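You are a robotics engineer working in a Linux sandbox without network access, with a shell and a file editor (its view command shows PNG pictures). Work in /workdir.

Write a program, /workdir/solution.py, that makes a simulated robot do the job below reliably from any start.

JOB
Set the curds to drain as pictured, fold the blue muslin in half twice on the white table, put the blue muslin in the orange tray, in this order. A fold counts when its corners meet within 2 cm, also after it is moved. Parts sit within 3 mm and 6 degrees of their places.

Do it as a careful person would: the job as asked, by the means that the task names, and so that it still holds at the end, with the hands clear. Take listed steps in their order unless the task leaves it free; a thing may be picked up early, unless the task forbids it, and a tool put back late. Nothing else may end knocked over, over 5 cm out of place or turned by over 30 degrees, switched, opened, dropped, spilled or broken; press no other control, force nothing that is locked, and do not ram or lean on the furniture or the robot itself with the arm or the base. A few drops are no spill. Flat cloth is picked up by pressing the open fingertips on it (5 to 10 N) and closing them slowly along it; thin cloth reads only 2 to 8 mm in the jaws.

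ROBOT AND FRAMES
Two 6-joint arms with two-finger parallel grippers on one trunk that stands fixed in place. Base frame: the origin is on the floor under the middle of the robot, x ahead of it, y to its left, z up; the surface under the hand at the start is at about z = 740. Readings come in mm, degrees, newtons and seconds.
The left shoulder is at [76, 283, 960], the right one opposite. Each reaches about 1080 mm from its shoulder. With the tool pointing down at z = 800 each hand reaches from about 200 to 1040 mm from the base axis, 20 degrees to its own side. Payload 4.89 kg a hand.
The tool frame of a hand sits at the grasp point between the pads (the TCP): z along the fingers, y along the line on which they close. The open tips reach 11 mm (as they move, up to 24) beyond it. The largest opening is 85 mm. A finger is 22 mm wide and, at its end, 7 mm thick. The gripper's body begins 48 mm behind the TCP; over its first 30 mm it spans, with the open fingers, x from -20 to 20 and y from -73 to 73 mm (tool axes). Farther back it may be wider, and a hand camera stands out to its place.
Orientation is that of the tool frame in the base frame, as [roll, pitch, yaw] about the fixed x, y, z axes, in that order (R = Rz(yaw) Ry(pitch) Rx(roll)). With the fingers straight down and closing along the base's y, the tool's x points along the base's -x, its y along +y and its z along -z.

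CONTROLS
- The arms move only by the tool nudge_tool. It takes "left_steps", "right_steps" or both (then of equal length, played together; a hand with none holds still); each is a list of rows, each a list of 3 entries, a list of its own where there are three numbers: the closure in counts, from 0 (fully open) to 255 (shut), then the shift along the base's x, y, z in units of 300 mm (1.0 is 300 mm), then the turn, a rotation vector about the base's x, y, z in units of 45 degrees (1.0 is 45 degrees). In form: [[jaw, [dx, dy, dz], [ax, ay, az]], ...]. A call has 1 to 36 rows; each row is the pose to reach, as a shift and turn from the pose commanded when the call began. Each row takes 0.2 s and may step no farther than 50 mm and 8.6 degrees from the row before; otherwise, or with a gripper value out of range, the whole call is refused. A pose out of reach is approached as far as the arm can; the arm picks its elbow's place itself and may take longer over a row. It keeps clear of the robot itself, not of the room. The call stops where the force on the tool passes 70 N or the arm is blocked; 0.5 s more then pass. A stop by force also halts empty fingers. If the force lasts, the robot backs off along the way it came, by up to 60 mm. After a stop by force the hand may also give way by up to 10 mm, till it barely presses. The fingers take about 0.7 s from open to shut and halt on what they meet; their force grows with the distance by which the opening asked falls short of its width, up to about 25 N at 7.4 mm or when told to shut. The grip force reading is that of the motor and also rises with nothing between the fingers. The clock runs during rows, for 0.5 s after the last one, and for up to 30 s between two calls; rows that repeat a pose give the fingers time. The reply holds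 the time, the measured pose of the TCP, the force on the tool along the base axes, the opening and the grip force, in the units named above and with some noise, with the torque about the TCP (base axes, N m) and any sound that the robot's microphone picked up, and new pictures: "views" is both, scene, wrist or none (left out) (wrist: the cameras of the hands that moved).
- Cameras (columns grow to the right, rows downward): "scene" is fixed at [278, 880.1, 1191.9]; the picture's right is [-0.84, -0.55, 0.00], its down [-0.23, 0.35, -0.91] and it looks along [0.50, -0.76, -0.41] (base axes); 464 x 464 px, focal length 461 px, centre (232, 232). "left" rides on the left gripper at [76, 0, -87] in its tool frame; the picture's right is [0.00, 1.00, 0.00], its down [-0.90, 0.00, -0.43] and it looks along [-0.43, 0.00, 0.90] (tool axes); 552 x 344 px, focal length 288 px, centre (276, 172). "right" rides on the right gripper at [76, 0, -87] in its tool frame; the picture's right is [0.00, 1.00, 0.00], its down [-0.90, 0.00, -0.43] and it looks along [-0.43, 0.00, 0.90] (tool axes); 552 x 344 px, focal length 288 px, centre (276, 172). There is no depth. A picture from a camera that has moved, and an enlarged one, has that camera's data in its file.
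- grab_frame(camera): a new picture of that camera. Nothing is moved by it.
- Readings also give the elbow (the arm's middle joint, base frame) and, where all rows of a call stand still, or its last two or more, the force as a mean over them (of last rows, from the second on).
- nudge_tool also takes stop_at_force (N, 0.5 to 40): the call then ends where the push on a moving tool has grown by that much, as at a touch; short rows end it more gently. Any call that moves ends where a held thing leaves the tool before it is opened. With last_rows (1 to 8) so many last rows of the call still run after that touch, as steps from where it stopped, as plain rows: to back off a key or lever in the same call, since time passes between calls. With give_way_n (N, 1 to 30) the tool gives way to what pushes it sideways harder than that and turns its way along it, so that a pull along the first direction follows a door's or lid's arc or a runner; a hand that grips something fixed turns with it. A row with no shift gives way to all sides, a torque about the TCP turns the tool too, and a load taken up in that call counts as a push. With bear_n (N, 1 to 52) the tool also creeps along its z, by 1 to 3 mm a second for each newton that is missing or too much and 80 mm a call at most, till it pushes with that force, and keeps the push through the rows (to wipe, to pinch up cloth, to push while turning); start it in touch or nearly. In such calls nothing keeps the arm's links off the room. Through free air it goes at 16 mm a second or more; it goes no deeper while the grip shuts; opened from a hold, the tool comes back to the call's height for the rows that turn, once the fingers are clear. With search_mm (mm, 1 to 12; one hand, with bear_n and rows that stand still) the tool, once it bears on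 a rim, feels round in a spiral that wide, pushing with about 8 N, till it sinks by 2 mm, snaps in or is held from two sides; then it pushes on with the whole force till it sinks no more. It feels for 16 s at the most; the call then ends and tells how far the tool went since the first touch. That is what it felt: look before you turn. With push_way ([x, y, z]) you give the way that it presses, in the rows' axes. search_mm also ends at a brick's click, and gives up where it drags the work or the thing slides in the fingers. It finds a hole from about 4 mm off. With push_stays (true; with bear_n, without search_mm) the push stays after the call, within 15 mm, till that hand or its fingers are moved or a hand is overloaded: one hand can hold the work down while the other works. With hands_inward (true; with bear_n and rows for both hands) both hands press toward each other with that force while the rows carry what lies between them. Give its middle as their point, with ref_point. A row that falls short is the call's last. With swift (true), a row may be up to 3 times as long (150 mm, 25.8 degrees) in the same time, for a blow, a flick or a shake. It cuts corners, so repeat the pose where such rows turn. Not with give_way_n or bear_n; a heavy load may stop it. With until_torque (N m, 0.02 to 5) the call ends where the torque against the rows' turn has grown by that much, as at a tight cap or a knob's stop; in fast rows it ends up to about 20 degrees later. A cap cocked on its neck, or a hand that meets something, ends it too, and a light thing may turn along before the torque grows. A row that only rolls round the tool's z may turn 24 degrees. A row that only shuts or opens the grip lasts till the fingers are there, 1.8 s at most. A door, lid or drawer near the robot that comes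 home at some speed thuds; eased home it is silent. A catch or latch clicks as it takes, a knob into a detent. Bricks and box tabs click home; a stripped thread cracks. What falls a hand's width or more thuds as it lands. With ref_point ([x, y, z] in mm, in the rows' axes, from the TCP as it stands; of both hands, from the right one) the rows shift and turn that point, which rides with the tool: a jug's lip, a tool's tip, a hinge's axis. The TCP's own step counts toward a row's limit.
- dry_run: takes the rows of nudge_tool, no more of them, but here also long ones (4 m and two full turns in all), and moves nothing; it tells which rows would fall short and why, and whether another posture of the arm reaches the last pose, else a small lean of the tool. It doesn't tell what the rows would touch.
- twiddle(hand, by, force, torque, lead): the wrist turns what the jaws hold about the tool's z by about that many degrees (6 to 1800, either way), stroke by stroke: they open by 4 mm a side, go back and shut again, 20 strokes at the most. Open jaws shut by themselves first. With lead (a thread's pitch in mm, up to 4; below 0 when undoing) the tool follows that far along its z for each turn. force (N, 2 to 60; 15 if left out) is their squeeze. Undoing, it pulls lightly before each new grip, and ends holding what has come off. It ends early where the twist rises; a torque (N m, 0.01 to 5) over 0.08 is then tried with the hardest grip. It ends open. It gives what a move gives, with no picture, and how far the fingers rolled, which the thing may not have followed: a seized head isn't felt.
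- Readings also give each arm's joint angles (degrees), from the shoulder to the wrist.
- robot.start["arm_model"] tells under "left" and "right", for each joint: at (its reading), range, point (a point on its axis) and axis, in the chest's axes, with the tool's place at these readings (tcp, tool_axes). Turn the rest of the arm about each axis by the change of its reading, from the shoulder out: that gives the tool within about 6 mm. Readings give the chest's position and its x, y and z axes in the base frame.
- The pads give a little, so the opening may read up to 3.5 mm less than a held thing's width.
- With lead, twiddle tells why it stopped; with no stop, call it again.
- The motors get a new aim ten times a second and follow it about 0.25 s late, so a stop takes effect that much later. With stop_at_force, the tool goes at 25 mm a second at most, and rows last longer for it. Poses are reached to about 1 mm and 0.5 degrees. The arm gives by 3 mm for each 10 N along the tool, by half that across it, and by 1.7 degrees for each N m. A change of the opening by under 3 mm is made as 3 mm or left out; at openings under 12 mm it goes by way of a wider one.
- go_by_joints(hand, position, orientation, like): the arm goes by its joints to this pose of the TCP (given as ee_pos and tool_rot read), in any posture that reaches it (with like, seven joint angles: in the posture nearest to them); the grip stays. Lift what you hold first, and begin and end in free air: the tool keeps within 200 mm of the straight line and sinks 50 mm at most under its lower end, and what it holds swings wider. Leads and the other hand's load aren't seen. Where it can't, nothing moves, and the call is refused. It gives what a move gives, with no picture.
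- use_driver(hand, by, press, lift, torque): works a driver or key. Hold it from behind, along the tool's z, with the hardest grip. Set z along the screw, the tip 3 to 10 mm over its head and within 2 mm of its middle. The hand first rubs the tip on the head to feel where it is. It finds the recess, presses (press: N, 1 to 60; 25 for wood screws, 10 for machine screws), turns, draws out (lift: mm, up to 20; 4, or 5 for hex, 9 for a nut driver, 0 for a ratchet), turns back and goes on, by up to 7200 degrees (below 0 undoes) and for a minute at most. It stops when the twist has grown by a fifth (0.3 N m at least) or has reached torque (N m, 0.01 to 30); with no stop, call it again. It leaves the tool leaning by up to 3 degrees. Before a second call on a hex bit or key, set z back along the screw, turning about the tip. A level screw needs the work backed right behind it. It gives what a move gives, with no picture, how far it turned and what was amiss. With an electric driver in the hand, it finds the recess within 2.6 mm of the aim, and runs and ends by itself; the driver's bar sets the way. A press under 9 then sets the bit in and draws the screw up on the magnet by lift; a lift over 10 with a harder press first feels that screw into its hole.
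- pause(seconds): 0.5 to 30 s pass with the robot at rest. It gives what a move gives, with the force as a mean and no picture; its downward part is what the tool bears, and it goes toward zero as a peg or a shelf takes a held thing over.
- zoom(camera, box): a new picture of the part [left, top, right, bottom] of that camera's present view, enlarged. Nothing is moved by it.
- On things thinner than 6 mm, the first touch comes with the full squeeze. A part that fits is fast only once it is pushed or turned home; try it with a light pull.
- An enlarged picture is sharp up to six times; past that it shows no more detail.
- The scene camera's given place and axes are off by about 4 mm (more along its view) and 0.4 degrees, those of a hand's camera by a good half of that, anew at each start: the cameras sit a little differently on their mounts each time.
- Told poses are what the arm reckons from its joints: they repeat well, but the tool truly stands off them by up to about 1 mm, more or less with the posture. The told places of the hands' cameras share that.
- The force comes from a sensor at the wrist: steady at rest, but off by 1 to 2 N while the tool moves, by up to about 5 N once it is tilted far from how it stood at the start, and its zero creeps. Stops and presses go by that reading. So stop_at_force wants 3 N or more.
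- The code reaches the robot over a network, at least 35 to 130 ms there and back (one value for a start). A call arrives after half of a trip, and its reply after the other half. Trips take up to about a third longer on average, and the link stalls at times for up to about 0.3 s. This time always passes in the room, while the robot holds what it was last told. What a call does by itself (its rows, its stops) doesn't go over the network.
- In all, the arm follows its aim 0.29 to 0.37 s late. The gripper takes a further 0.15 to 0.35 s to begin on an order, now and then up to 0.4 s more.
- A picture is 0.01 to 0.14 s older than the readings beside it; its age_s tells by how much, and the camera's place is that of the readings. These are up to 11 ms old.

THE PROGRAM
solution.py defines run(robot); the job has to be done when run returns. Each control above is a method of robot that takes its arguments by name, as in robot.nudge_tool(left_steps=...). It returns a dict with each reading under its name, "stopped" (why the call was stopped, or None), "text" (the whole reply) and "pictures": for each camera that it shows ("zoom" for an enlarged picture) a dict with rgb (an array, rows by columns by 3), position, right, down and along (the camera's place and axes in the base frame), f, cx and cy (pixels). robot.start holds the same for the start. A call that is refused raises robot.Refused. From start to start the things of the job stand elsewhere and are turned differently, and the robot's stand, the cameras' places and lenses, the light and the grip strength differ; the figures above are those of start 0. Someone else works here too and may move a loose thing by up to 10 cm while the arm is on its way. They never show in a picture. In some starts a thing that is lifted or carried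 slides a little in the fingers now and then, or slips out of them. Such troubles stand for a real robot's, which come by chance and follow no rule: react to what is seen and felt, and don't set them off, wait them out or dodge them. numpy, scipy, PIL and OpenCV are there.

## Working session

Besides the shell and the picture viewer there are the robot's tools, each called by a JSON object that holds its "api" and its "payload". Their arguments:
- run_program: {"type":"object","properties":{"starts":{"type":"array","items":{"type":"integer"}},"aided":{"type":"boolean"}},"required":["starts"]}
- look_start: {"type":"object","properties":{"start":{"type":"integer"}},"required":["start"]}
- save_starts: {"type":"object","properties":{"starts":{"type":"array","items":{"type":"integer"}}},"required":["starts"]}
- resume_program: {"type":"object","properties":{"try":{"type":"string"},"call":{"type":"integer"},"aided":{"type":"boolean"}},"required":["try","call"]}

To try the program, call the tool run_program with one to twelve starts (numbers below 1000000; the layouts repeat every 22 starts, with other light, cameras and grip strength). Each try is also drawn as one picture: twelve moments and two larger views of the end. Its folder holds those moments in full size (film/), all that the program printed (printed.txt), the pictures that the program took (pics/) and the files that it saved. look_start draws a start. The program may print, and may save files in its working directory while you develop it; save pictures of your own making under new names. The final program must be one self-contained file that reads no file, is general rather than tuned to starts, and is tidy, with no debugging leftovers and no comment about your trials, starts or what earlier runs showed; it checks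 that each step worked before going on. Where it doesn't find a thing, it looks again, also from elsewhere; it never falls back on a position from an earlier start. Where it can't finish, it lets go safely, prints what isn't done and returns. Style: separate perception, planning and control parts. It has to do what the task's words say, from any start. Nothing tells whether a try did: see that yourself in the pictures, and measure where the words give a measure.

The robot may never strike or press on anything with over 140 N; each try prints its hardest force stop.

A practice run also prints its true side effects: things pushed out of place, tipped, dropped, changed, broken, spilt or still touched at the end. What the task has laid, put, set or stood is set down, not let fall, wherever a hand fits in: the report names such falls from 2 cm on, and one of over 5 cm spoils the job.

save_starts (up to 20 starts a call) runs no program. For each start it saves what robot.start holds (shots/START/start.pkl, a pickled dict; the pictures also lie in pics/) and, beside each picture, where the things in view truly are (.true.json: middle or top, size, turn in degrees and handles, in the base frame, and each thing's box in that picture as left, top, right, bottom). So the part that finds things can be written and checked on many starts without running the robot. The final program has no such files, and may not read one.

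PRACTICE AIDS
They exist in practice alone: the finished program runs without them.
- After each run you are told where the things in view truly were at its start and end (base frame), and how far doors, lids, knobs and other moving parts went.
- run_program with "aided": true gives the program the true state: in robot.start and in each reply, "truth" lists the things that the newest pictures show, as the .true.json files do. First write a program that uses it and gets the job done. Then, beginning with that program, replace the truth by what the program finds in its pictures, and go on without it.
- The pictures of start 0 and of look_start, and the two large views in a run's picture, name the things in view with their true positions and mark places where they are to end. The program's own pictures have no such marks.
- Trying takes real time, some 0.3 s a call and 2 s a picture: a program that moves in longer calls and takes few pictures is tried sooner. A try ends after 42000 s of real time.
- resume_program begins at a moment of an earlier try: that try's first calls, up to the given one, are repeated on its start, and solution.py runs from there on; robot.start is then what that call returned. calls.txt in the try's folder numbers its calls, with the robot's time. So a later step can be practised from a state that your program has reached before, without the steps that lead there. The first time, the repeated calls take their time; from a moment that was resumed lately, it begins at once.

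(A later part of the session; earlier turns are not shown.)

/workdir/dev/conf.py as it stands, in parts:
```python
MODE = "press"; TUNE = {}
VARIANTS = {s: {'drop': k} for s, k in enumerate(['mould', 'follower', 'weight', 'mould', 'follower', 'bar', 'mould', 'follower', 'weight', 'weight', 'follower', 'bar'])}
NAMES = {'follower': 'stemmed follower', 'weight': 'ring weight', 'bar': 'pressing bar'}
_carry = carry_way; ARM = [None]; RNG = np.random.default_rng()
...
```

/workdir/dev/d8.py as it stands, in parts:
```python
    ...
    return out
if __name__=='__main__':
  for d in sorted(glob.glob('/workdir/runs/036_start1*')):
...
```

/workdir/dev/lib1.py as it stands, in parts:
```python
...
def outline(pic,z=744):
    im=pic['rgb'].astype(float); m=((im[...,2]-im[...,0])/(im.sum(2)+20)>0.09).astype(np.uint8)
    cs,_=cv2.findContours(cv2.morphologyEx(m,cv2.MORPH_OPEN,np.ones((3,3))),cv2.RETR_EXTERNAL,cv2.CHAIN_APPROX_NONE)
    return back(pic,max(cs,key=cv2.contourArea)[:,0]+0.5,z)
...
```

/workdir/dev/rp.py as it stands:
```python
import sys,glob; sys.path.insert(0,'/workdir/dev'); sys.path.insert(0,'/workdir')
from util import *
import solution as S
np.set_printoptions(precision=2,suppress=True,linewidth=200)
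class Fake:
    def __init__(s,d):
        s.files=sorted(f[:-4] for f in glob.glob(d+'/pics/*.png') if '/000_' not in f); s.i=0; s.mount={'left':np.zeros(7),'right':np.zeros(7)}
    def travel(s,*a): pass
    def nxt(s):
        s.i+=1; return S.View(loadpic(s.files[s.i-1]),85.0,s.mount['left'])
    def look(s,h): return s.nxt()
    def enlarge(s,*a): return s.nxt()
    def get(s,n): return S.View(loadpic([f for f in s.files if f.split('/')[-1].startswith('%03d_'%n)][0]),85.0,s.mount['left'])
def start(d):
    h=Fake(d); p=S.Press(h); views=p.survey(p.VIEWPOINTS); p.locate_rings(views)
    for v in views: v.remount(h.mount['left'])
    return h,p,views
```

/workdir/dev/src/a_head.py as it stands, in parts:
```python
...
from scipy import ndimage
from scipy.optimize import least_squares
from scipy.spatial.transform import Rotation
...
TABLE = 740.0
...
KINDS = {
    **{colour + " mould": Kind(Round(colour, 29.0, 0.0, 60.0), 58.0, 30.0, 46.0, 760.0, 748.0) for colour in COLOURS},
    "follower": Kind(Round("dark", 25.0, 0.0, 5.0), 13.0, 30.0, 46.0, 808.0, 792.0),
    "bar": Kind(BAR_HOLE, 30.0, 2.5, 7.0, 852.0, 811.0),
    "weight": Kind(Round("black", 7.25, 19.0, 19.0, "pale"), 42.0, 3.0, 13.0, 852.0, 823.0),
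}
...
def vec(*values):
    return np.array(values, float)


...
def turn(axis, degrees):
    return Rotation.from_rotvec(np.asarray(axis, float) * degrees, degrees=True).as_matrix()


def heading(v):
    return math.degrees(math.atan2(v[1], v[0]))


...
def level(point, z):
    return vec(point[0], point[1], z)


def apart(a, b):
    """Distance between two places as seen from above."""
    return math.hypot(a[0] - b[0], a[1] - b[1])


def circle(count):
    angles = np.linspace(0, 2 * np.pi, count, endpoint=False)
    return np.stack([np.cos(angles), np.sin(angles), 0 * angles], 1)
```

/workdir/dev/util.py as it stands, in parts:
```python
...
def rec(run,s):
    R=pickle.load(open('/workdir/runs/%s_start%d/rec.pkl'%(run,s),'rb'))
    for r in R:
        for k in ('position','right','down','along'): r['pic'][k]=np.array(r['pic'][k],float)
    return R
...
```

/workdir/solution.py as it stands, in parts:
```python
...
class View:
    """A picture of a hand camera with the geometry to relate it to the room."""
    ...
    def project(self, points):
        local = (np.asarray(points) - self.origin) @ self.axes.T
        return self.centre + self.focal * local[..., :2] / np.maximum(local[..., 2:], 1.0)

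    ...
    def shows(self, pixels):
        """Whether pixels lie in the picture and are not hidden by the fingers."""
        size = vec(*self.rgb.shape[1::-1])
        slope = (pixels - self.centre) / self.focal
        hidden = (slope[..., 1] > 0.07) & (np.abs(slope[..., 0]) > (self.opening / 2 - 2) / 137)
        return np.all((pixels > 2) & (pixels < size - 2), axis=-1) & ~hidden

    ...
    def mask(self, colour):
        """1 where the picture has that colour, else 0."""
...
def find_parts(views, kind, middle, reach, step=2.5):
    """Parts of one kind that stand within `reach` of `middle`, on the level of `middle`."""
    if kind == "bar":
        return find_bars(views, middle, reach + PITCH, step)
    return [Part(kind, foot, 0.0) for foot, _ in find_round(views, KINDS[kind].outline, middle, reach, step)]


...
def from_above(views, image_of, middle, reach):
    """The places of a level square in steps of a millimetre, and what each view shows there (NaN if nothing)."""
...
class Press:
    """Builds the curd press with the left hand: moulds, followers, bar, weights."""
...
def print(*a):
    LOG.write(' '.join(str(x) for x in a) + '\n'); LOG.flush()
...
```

View /workdir/dev/g.png

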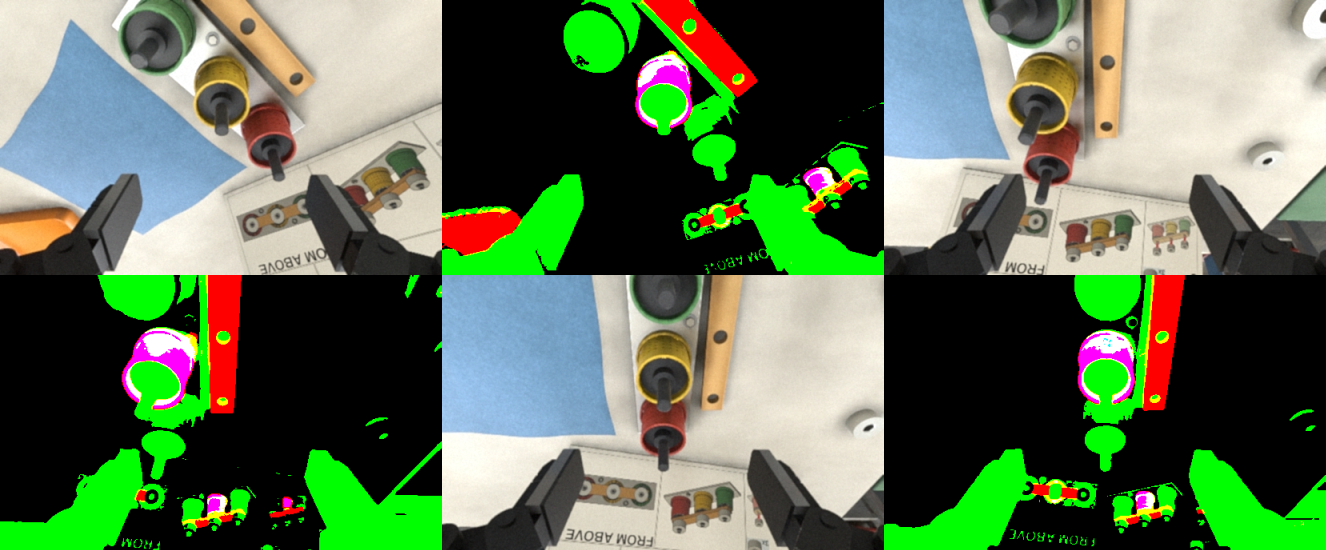

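```bash
cd /workdir; cat > dev/src/c_topple.py <<'EOF'
def cylinders_of(kind):
    """A follower or a mould as cylinders on one axis: radius, lower end and upper end."""
    return ((25.0, 0.0, 5.0), (10.0, 5.0, 19.0), (6.5, 19.0, 60.0)) if kind == "follower" else ((29.0, 0.0, 60.0),)


def silhouette(view, cylinders, foot, frame=np.eye(3)):
    image = np.zeros(view.rgb.shape[:2], np.uint8)
    for radius, low, high in cylinders:
        rims = np.vstack([circle(20) * radius + Z * height for height in (low, high)])
        pixels = np.clip(view.project(foot + rims @ frame), -2000, 2000)
        cv2.fillConvexPoly(image, cv2.convexHull(np.int32(pixels * 16 - 8)), 1, shift=4)
    return image


def traces(view, kind, alike):
    """1 where a view has the colour of a kind of part, -1 where not, and 0 where it does not tell.
    It counts less where it is explained by one of the things `alike`, each given by its cylinders and its foot."""
    shown = view.shows(np.stack(np.meshgrid(*map(np.arange, view.rgb.shape[1::-1])), -1) + 0.5)
    own = ndimage.binary_fill_holes(view.mask(KINDS[kind].outline.colour)) & (view.mask("pale") == 0) & shown
    if kind == "follower":
        patches = ndimage.label(own)[0]
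        shown &= ~(own & np.isin(patches, np.r_[patches[3], patches[:, 3], patches[:, -4]]))
    explained = sum((silhouette(view, *thing) for thing in alike), np.zeros(shown.shape, np.uint8))
    return np.float32(shown * np.where(own, np.where(cv2.dilate(explained, np.ones((5, 5))), 0.25, 1.0), -1.0))


def find_stray(views, kind, alike, middle, reach):
    """Roughly where most views show a part that is not accounted for, or None."""
    images = {view: traces(view, kind, alike) for view in views}
    peaks = []
    for rise in (15, 40, 70):
        places, layers = from_above(views, images.get, middle + rise * Z, reach)
        agreed = (layers > 0.5).sum(0) / np.maximum((np.abs(layers) > 0.1).sum(0), 2)
        amount = ndimage.gaussian_filter(agreed ** 2, 12.0)
        peaks.append((amount.max(), tuple(places.reshape(-1, 3)[amount.argmax()])))
    amount, place = max(peaks)
    print("STRAY", round(amount, 2), np.round(place))  #D
    return vec(*place) if amount > 0.12 else None


def curd_shows(views, foot, frame):
    """Above 0 if the views show curd where a mould with these axes would be open, below 0 if they show its own colour."""
    total = 0.0
    for view in views:
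        eye, spots = (view.origin - foot) @ frame.T, np.vstack([circle(12) * radius + 44 * Z for radius in (7, 14, 21)])
        at_rim = spots + (eye - spots) * 16 / max(eye[2] - 44, 1.0)
        pixels = view.project(foot + spots[np.hypot(*at_rim.T[:2]) < 22] @ frame)
        tint = view.rgb / (view.rgb.sum(2, keepdims=True) + 1)
        wall = np.median(tint[silhouette(view, ((29.0, 15.0, 45.0),), foot, frame) > 0], axis=0)
        total += sum(np.linalg.norm(tint[int(v), int(u)] - wall) - 0.07 for u, v in pixels[view.shows(pixels)])
    return total


def measure_stray(views, kind, alike, near):
    """The foot and the axes of a part that lies near a place in any posture, or None."""
    images, cylinders = [traces(view, kind, alike) for view in views], cylinders_of(kind)

    def posture(q):
        frame = turn(vec(q[3], q[4], 0), 1).T
        return q[:3] - 30 * frame[2], frame

    def covered(q):
        return np.concatenate([image[silhouette(view, cylinders, *posture(q)).view(bool)] for view, image in zip(views, images)])

    bounds = [(near[0] - 45, near[0] + 45), (near[1] - 45, near[1] + 45), (TABLE + 12, TABLE + 105), (-115, 115), (-115, 115)]
    fit = differential_evolution(lambda q: -covered(q).sum(), bounds, maxiter=70, popsize=14, tol=0.003, seed=0, polish=False)
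    foot, frame = posture(fit.x)
    values = covered(fit.x)
    print("FIT", fit.x, fit.nfev, np.mean(values > 0).round(2), np.mean(values > 0.5).round(2), np.mean(values < 0).round(2))  #D
    if np.mean(values > 0) < 0.6 or np.mean(values > 0.5) < 0.2:
        return None
    reverse = foot + 60 * frame[2], frame * vec(1, -1, -1)[:, None]
    if kind != "follower" and frame[2, 2] < 0.7 and curd_shows(views, *reverse) > curd_shows(views, foot, frame):
        return reverse
    return foot, frame


EOF
sed -i 's/from scipy.optimize import least_squares/from scipy.optimize import differential_evolution, least_squares/' dev/src/a_head.py
cp dev/conf_old.py dev/conf.py; cat dev/src/[a-y]_*.py > solution.py; sed -i '1,0d' /dev/null; ls dev/src; cat > dev/d10.py <<'EOF'
from rp import *
import multiprocessing as mp, time, io, contextlib
def cases():
    for s in (0,3,6,1,4,7,10):
        R=rec('038',s)
        for i,r in enumerate(R):
            if r['tag']=='near' and R[i-1]['tag']=='survey': yield s,i
def one(a):
    s,i=a; R=rec('038',s); V=lambda r:S.View(r['pic'],85.0,r['mount']['left'])
    sv=[V(r) for r in R[i-6:i]]; nv=[V(r) for r in R[i:i+3]]; t=R[i]['more'][0]; goal,placed,rings=R[i-1]['more']; kind=goal[0]
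    buf=io.StringIO(); t0=time.time()
    with contextlib.redirect_stdout(buf):
        if kind=='follower':
            T={tuple(x['centre']) for r in R[i-6:i] for x in r['truth'] if x['name']=='stemmed follower' and x['centre'][2]==822}
            loose=[p.foot for p in S.find_parts(sv,kind,*S.Press.AREA)]
            alike=[(S.cylinders_of(kind),f) for f in loose+[S.vec(*c)-30*S.Z for c in T]]; print('loose',len(loose))
        else:
            alike=[(((33.5,8,20),),rings[kind.split()[0]])]; print('loose',len(S.find_parts(sv,kind,*S.Press.AREA)))
        near=S.find_stray(sv,kind,alike,S.vec(850,250,740),420)
        c=np.array(t['centre'])
        if near is None or S.apart(near,c)>40: print('FAR'); near=c+S.vec(20,-15,0)
        r=S.measure_stray(nv,kind,alike,near)
        if r: print('err',r[0]+30*r[1][2]-c,'tilt',np.degrees(np.arccos(r[1][2,2])).round(),t['tilt'],'hd',round(S.heading(r[1][2])),t['yaw'])
    return '%d:%d %s %s '%(s,i,kind,c)+buf.getvalue().replace('\n',' | ')+'%.0fs'%(time.time()-t0)
if __name__=='__main__':
    for o in mp.Pool(6).map(one,list(cases())): print(o)
EOF
cd dev; nproc; OMP_NUM_THREADS=1 python3 d10.py
```

```text
a_head.py
b_see.py
c_held.py
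c_map.py
c_topple.py
d_plan.py
d_sheet.py
e_control.py
f_press.py
g_muslin.py
y_run.py
z_dev.py
2
0:14 yellow mould [849. 126. 790.] loose 0 | STRAY 0.63 [1046.  199.  780.] | FAR | FIT [848.29 126.16 789.82  -0.64  -0.12] 2660 0.99 0.47 0.01 | err [-0.71  0.16 -0.18] tilt 1.0 0 hd 100 -78.0 | 14s
0:24 red mould [922.  -9. 769.] loose 1 | STRAY 0.98 [924. -11. 755.] | FIT [921.63  -8.78 768.36  76.1   45.71] 1890 0.95 0.95 0.05 | err [-0.37  0.22 -0.64] tilt 89.0 90 hd -59 -148.0 | 11s
3:7 green mould [803. 170. 774.] loose 1 | STRAY 1.0 [744. 568. 755.] | FAR | FIT [803.2  169.78 773.42  -9.12  -0.95] 2450 0.95 0.93 0.05 | err [ 0.2  -0.22 -0.58] tilt 9.0 10 hd 96 -62.0 | 14s
3:17 yellow mould [865. 163. 779.] loose 0 | STRAY 0.92 [876. 170. 780.] | FIT [865.27 162.78 778.73 -26.01   6.75] 2030 0.96 0.85 0.04 | err [ 0.27 -0.22 -0.27] tilt 27.0 27 hd 75 -109.0 | 11s
3:27 red mould [895. 138. 786.] loose 0 | STRAY 0.54 [889. 137. 755.] | FIT [895.4  138.32 784.68 -13.91 -14.92] 2030 0.97 0.73 0.03 | err [ 0.4   0.32 -1.32] tilt 20.0 21 hd 137 -148.0 | 13s
6:14 green mould [789. 147. 785.] loose 0 | STRAY 1.0 [740. 570. 755.] | FAR | FIT [ 789.06  147.61  783.03  114.6  -106.72] 2590 0.95 0.77 0.05 | err [ 0.06  0.61 -1.97] tilt 157.0 24 hd -133 -92.0 | 15s
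6:24 yellow mould [855. 131. 790.] loose 0 | STRAY 0.65 [1071.  217.  780.] | FAR | FIT [855.3  130.48 789.43  -0.72  -1.03] 2520 0.97 0.53 0.03 | err [ 0.3  -0.52 -0.57] tilt 1.0 0 hd 145 -127.0 | 14s
6:34 red mould [895. 137. 786.] loose 0 | STRAY 0.47 [1050.  181.  810.] | FAR | FIT [895.62 137.55 784.37 -14.47 -15.56] 2310 0.96 0.7 0.04 | err [ 0.62  0.55 -1.63] tilt 21.0 22 hd 137 -132.0 | 13s
1:37 follower [846. 126. 838.] loose 1 | STRAY 0.87 [847. 125. 810.] | FIT [846.08 126.05 838.49  -0.99  -0.31] 2380 0.85 0.85 0.15 | err [0.08 0.05 0.49] tilt 1.0 0 hd 107 -83.0 | 20s
1:47 follower [704. 265. 756.] loose 0 | STRAY 0.87 [847. 125. 810.] | FAR | FIT [ 703.36  266.79  753.8  -100.37  -37.29] 2730 0.92 0.92 0.08 | err [-0.64  1.79 -2.2 ] tilt 107.0 109 hd 110 137.0 | 21s
4:30 follower [837. 318. 756.] loose 2 | STRAY 0.78 [852. 315. 755.] | FIT [848.97 312.84 769.92   6.69  -5.34] 3290 0.79 0.79 0.21 | err [11.97 -5.16 13.92] tilt 9.0 109 hd -129 172.0 | 24s
4:40 follower [828. 307. 756.] loose 1 | STRAY 0.74 [921. 302. 755.] | FAR | FIT [827.44 306.6  753.36 -80.45 -71.07] 3080 0.93 0.93 0.07 | err [-0.56 -0.4  -2.64] tilt 107.0 109 hd 131 -148.0 | 21s
7:16 follower [1035.  264.  756.] loose 3 | STRAY 0.12 [1038.  283.  755.] | FAR | FIT [1035.65  264.31  754.13  -94.78   50.97] 4060 0.91 0.2 0.09 | 26s
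7:26 follower [837. 125. 838.] loose 2 | STRAY 0.87 [838. 123. 810.] | FIT [ 832.23  129.93  787.46 -114.63 -114.83] 4060 0.9 0.9 0.1 | err [ -4.77   4.93 -50.54] tilt 162.0 0 hd 135 -102.0 | 27s
7:50 follower [840. 392. 756.] loose 1 | STRAY 0.88 [838. 123. 810.] | FAR | FIT [ 839.56  392.43  753.02  -11.96 -109.15] 3150 0.93 0.93 0.07 | err [-0.44  0.43 -2.98] tilt 110.0 109 hd 174 124.0 | 21s
10:23 follower [850. 294. 756.] loose 1 | STRAY 0.75 [850. 276. 755.] | FIT [849.71 284.3  771.64 -12.51  -4.4 ] 2030 0.81 0.81 0.19 | err [-0.29 -9.7  15.64] tilt 13.0 109 hd 109 90.0 | 18s
10:40 follower [705. 315. 756.] loose 0 | STRAY 0.75 [850. 275. 755.] | FAR | FIT [ 703.75  314.82  753.06 -104.81  -32.98] 2730 0.85 0.85 0.15 | err [-1.25 -0.18 -2.94] tilt 110.0 109 hd 107 161.0 | 18ssed: couldn't edit /dev/null: not a regular file
```

```bash
cd /workdir; python3 - <<'EOF'
p='dev/src/c_topple.py'; s=open(p).read()
a=s.index('def find_stray'); b=s.index('def curd_shows')
s=s[:a]+'''def find_strays(views, kind, alike, middle):
    """Rough places where the views agree on something of a kind's colour that is not accounted for, the likeliest first."""
    images = {view: traces(view, kind, alike) for view in views}
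    peaks = []
    for rise in (15, 40, 70):
        places, layers = from_above(views, images.get, level(middle, TABLE + rise), 400)
        agreed = (layers > 0.5).sum(0) / np.maximum((np.abs(layers) > 0.1).sum(0), 3)
        amount = ndimage.gaussian_filter(agreed ** 2, 12.0)
        tops = (amount == ndimage.maximum_filter(amount, 41)) & (amount > 0.1)
        peaks += [(value * math.exp(-apart(place, middle) / 300), place) for value, place in zip(amount[tops], places[tops])]
    found = []
    for _, place in sorted(peaks, key=lambda peak: -peak[0]):
        if all(apart(place, other) > 45 for other in found):
            found.append(place)
    return found


'''+s[b:]
a=s.index('def measure_stray')
s=s[:a]+'''def measure_stray(views, kind, alike, near):
    """The foot and the axes of a part that lies near a place in any posture, or None."""
    images, cylinders = [traces(view, kind, alike) for view in views], cylinders_of(kind)

    def posture(q):
        frame = turn(vec(q[3], q[4], 0), 1).T
        foot = q[:3] - 30 * frame[2]
        return foot + Z * max(0.0, TABLE - lowest_point(kind, foot, frame)), frame

    def covered(q, margin=0.0):
        grown = [(radius + margin, low - margin, high + margin) for radius, low, high in cylinders]
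        return np.concatenate([image[silhouette(view, grown, *posture(q)).view(bool)] for view, image in zip(views, images)])

    def improved(q, size, count):
        simplex = q + size * np.vstack([np.zeros(5), np.diag([1, 1, 1, 1.5, 1.5])])
        return minimize(lambda q: -covered(q).sum(), q, method="Nelder-Mead", options={"initial_simplex": simplex, "maxfev": count})

    starts = [np.r_[near, spoke[:2] * tilt] for tilt, count in ((0, 1), (45, 4), (100, 10)) for spoke in circle(count)]
    fits = sorted((improved(q, 14.0, 110) for q in starts), key=lambda fit: fit.fun)
    best = min((improved(fit.x, 6.0, 220) for fit in fits[:3]), key=lambda fit: fit.fun).x
    inside, wider = covered(best), covered(best, 10.0)
    around = ((wider > 0.5).sum() - (inside > 0.5).sum()) / max(1, len(wider) - len(inside))
    print("FIT", best, np.round([np.mean(inside > 0), np.mean(inside > 0.5), np.mean(inside < 0), around], 2))  #D
    if (inside > 0).sum() < 2.5 * (inside < 0).sum() or (inside > 0.5).sum() < 0.3 * (inside > 0).sum() + 300 or around > 0.4:
        return None
    foot, frame = posture(best)
    reverse = foot + 60 * frame[2], frame * vec(1, -1, -1)[:, None]
    if kind == "follower" or frame[2, 2] > 0.7:
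        return foot, frame
    print("CURD", curd_shows(views, foot, frame), curd_shows(views, *reverse))  #D
    return reverse if frame[2, 2] < -0.7 or curd_shows(views, *reverse) > curd_shows(views, foot, frame) else (foot, frame)


'''
s=s.replace('def silhouette','''def lowest_point(kind, foot, frame):
    sine = math.hypot(*frame[2, :2])
    return foot[2] + min(height * frame[2, 2] - radius * sine for radius, *ends in cylinders_of(kind) for height in ends)


def silhouette''',1)
open(p,'w').write(s)
p='dev/d10.py'; s=open(p).read()
a=s.index("        near=S.find_stray"); b=s.index("        if r: print")
s=s[:a]+'''        c=np.array(t['centre']); N=S.find_strays(sv,kind,alike,goal[1]); k=[j for j,n in enumerate(N) if S.apart(n,c)<40]
        print('rank',k,'of',len(N),N[k[0]]-c if k else '')
        if k and k[0]>0 and kind!='follower': print('WRONG',N[0],S.measure_stray(sv,kind,alike,N[0]) is not None)
        if not k and kind=='follower': alike=[a for a in alike if S.apart(a[1],c)>40]
        near=N[k[0]] if k else c+S.vec(20,-15,0)
        r=S.measure_stray(sv[:3]+nv[::2],kind,alike,near)
'''+s[b:]
s=s.replace('Pool(6)','Pool(2)'); open(p,'w').write(s)
EOF
sed -i 's/import differential_evolution, least_squares/import least_squares, minimize/' dev/src/a_head.py; cat dev/src/[a-y]_*.py > solution.py; cd dev; OMP_NUM_THREADS=1 python3 d10.py
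```

```text
0:14 yellow mould [849. 126. 790.] loose 0 | rank [0] of 5 [19.34 -1.62 20.  ] | FIT [ 848.15  125.96  789.81 -169.99   63.66] [0.97 0.41 0.02 0.  ] | CURD 0.0 -2.7553616 | err [-0.85 -0.04 -0.19] tilt 2.0 0 hd 69 -78.0 | 6s
0:24 red mould [922.  -9. 769.] loose 1 | rank [0] of 3 [ -5.66   2.19 -14.  ] | FIT [921.59  -9.21 769.12  76.82  50.16] [0.83 0.83 0.05 0.  ] | CURD 0.0 -1.9615042 | err [-0.41 -0.21  0.9 ] tilt 92.0 90 hd -57 -148.0 | 5s
3:7 green mould [803. 170. 774.] loose 1 | rank [0] of 5 [  0.4  -11.09 -19.  ] | FIT [803.34 169.71 762.82 -10.85  -1.21] [0.95 0.92 0.05 0.  ] | err [ 0.34 -0.29  0.95] tilt 11.0 10 hd 96 -62.0 | 6s
3:17 yellow mould [865. 163. 779.] loose 0 | rank [0] of 3 [10.4   7.77  1.  ] | FIT [865.74 162.52 776.82 149.39 -27.62] [0.96 0.85 0.03 0.01] | CURD 0.0 -5.6716 | err [ 0.74 -0.48  1.12] tilt 28.0 27 hd 80 -109.0 | 6s
3:27 red mould [895. 138. 786.] loose 0 | rank [0] of 1 [ -5.6   -0.38 -31.  ] | FIT [895.15 137.55 784.72 -16.75 -14.91] [0.85 0.61 0.11 0.  ] | err [ 0.15 -0.45 -1.28] tilt 22.0 21 hd 132 -148.0 | 5s
6:14 green mould [789. 147. 785.] loose 0 | rank [0] of 6 [16.18 -3.49 -5.  ] | FIT [789.41 146.92 783.34 -19.9   12.49] [0.85 0.65 0.14 0.01] | err [ 0.41 -0.08 -1.66] tilt 23.0 24 hd 58 -92.0 | 6s
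6:24 yellow mould [855. 131. 790.] loose 0 | rank [0] of 3 [18.18  0.81 20.  ] | FIT [855.31 130.58 788.87 153.9   89.98] [0.94 0.48 0.05 0.  ] | CURD 0.0 -3.7294462 | err [ 0.31 -0.42 -1.13] tilt 2.0 0 hd 120 -127.0 | 7s
6:34 red mould [895. 137. 786.] loose 0 | rank [0] of 3 [  0.18   7.11 -31.  ] | FIT [895.43 137.21 784.62 -16.02 -14.78] [0.86 0.61 0.1  0.  ] | err [ 0.43  0.21 -1.38] tilt 22.0 22 hd 133 -132.0 | 6s
1:37 follower [846. 126. 838.] loose 1 | rank [0] of 5 [  0.46  -0.83 -28.  ] | FIT [845.69 127.1  838.61  -3.32   0.1 ] [0.81 0.81 0.18 0.01] | err [-0.31  1.1   0.61] tilt 3.0 0 hd 88 -83.0 | 10s
1:47 follower [704. 265. 756.] loose 0 | rank [1] of 6 [  6.46 -14.87  -1.  ] | FIT [ 703.48  266.52  751.46 -101.47  -38.86] [0.92 0.92 0.08 0.07] | err [-0.52  1.52 -0.24] tilt 109.0 109 hd 111 137.0 | 9s
4:30 follower [837. 318. 756.] loose 2 | rank [0] of 3 [15.23 -3.51 -1.  ] | FIT [835.97 317.84 754.86 -52.86 -94.88] [0.74 0.74 0.06 0.11] | err [-1.03 -0.16 -0.27] tilt 109.0 109 hd 151 172.0 | 9s
4:40 follower [828. 307. 756.] loose 1 | rank [0] of 4 [ 13.23 -12.71  -1.  ] | FIT [827.41 306.67 752.87 -80.64 -72.78] [0.91 0.91 0.09 0.08] | err [-0.59 -0.33 -0.26] tilt 109.0 109 hd 132 -148.0 | 9s
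7:16 follower [1035.  264.  756.] loose 3 | rank [0] of 2 [ 3.18 19.6  -1.  ] | FIT [1035.26  264.24  755.57  -95.47   51.82] [0.83 0.17 0.1  0.  ] | 9s
7:26 follower [837. 125. 838.] loose 2 | rank [0] of 5 [  1.18  -1.43 -28.  ] | FIT [838.02 123.7  837.62   0.01   0.13] [0.87 0.87 0.11 0.01] | err [ 1.02 -1.3  -0.38] tilt 0.0 0 hd -5 -102.0 | 8s
7:50 follower [840. 392. 756.] loose 1 | rank [1] of 5 [13.18  0.54 -1.  ] | FIT [ 838.77  392.77  752.21  -10.51 -108.06] [0.88 0.88 0.12 0.12] | err [-1.23  0.77 -0.26] tilt 109.0 109 hd 174 124.0 | 8s
10:23 follower [850. 294. 756.] loose 1 | rank [0] of 5 [  0.22 -18.11  -1.  ] | FIT [ 849.67  294.46  723.23 -108.41   -4.24] [0.87 0.87 0.13 0.09] | err [-0.33  0.46 -0.22] tilt 108.0 109 hd 92 90.0 | 9s
10:40 follower [705. 315. 756.] loose 0 | rank [1] of 7 [  4.22 -19.44  -1.  ] | FIT [ 705.28  316.13  755.12 -104.25  -30.13] [0.66 0.66 0.19 0.04] | err [ 0.28  1.13 -0.23] tilt 109.0 109 hd 106 161.0 | 9s
numpy/_core/fromnumeric.py:3860: RuntimeWarning: Mean of empty slice.
  return _methods._mean(a, axis=axis, dtype=dtype,
numpy/_core/_methods.py:136: RuntimeWarning: invalid value encountered in divide
  ret = um.true_divide(
```

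```bash
cd /workdir/dev; sed -i 's/r=S.measure_stray(sv\[:3\]+nv\[::2\],kind,alike,near)/alike=[a for a in alike if kind!="follower" or S.apart(a[1],c)>30]; r=S.measure_stray(sv,kind,alike,near)\n        print("others",[S.measure_stray(sv,kind,alike,n) is not None for j,n in enumerate(N[:3]) if j not in k])/' d10.py; OMP_NUM_THREADS=1 python3 -W ignore d10.py | sed -E 's/FIT \[[^]]*\]//g; s/rank/r/; s/loose . \|//' | cut -c1-260
```

```text
0:14 yellow mould [849. 126. 790.]  r [0] of 5 [19.34 -1.62 20.  ] |  [0.88 0.38 0.02 0.  ] |  [0. 0. 0. 0.] |  [0. 0. 0. 0.] | others [False, False] | err [-0.76 -0.08 -0.81] tilt 1.0 0 hd 129 -78.0 | 11s
0:24 red mould [922.  -9. 769.]  r [0] of 3 [ -5.66   2.19 -14.  ] |  [0.58 0.58 0.03 0.  ] | CURD -2.006557 0.0 |  [0.08 0.08 0.03 0.03] |  [0.08 0.08 0.04 0.03] | others [False, False] | err [-0.9  -0.37  1.91] tilt 86.0 90 hd -58 -148.0 | 12s
3:7 green mould [803. 170. 774.]  r [0] of 5 [  0.4  -11.09 -19.  ] |  [0.86 0.84 0.14 0.01] |  [0.97 0.97 0.   0.66] |  [0.11 0.11 0.38 0.  ] | others [False, False] | err [ 0.5  -0.1   0.23] tilt 9.0 10 hd 100 -62.0 | 12s
3:17 yellow mould [865. 163. 779.]  r [0] of 3 [10.4   7.77  1.  ] |  [0.92 0.83 0.07 0.01] |  [0. 0. 0. 0.] |  [0. 0. 0. 0.] | others [False, False] | err [ 0.99 -0.6   0.73] tilt 26.0 27 hd 82 -109.0 | 11s
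3:27 red mould [895. 138. 786.]  r [0] of 1 [ -5.6   -0.38 -31.  ] |  [0.79 0.48 0.14 0.03] | CURD 0.0 -5.3871374 | others [] | err [ 3.22 -1.32 -6.46] tilt 25.0 21 hd 136 -148.0 | 6s
6:14 green mould [789. 147. 785.]  r [0] of 6 [16.18 -3.49 -5.  ] |  [0.8  0.63 0.16 0.01] |  [0. 0. 0. 0.] |  [0.96 0.96 0.01 0.66] | others [False, False] | err [ 0.44 -0.03 -1.74] tilt 23.0 24 hd 57 -92.0 | 10s
6:24 yellow mould [855. 131. 790.]  r [0] of 3 [18.18  0.81 20.  ] |  [0.85 0.49 0.08 0.01] |  [0.   0.   0.   0.01] |  [0. 0. 0. 0.] | others [False, False] | err [ 1.85 -0.16 -1.33] tilt 5.0 0 hd 164 -127.0 | 10s
6:34 red mould [895. 137. 786.]  r [0] of 3 [  0.18   7.11 -31.  ] |  [0.78 0.46 0.15 0.02] |  [0. 0. 0. 0.] |  [0. 0. 0. 0.] | others [False, False] | err [ 4.7   0.06 -6.25] tilt 26.0 22 hd 141 -132.0 | 8s
1:37 follower [846. 126. 838.]  r [0] of 5 [  0.46  -0.83 -28.  ] |  [0.76 0.76 0.08 0.01] |  [0. 0. 0. 0.] |  [0.05 0.05 0.3  0.  ] | others [False, False] | err [ 0.3   0.53 -1.03] tilt 2.0 0 hd 83 -83.0 | 13s
1:47 follower [704. 265. 756.]  r [1] of 6 [  6.46 -14.87  -1.  ] |  [0.92 0.92 0.08 0.06] |  [0.76 0.76 0.09 0.01] |  [0.05 0.05 0.3  0.  ] | others [True, False] | err [-0.74  1.54 -0.23] tilt 109.0 109 hd 111 137.0 | 18s
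4:30 follower [837. 318. 756.]  r [0] of 3 [15.23 -3.51 -1.  ] |  [0.64 0.64 0.08 0.1 ] |  [0. 0. 0. 0.] |  [0. 0. 0. 0.] | others [False, False] | err [-1.37 -0.46 -0.23] tilt 109.0 109 hd 151 172.0 | 18s
4:40 follower [828. 307. 756.]  r [0] of 4 [ 13.23 -12.71  -1.  ] |  [0.9  0.9  0.1  0.07] |  [0.52 0.52 0.1  0.05] |  [0. 0. 0. 0.] | others [True, False] | err [-1.05 -0.92 -0.16] tilt 109.0 109 hd 132 -148.0 | 19s
7:16 follower [1035.  264.  756.]  r [0] of 2 [ 3.18 19.6  -1.  ] |  [0.63 0.63 0.08 0.03] |  [0.07 0.07 0.62 0.01] | others [False] | err [-2.9   1.06 -0.24] tilt 109.0 109 hd 65 2.0 | 14s
7:26 follower [837. 125. 838.]  r [0] of 5 [  1.18  -1.43 -28.  ] |  [0.77 0.77 0.08 0.01] |  [0.63 0.09 0.08 0.  ] |  [0.09 0.09 0.82 0.  ] | others [False, False] | err [ 0.43 -1.8   0.21] tilt 2.0 0 hd -105 -102.0 | 20s
7:50 follower [840. 392. 756.]  r [1] of 5 [13.18  0.54 -1.  ] |  [0.64 0.64 0.13 0.1 ] |  [0.77 0.77 0.08 0.01] |  [0.64 0.64 0.13 0.1 ] | others [True, True] | err [-2.24  0.71 -0.26] tilt 109.0 109 hd 174 124.0 | 18s
10:23 follower [850. 294. 756.]  r [0] of 5 [  0.22 -18.11  -1.  ] |  [0.86 0.86 0.14 0.08] |  [0.4  0.4  0.22 0.07] |  [0. 0. 0. 0.] | others [False, False] | err [-2.82 -0.09 -0.26] tilt 109.0 109 hd 97 90.0 | 18s
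10:40 follower [705. 315. 756.]  r [1] of 7 [  4.22 -19.44  -1.  ] |  [0.6  0.6  0.2  0.04] |  [0.85 0.85 0.15 0.08] |  [0. 0. 0. 0.] | others [True, False] | err [-0.23  0.58 -0.26] tilt 109.0 109 hd 104 161.0 | 14s
```

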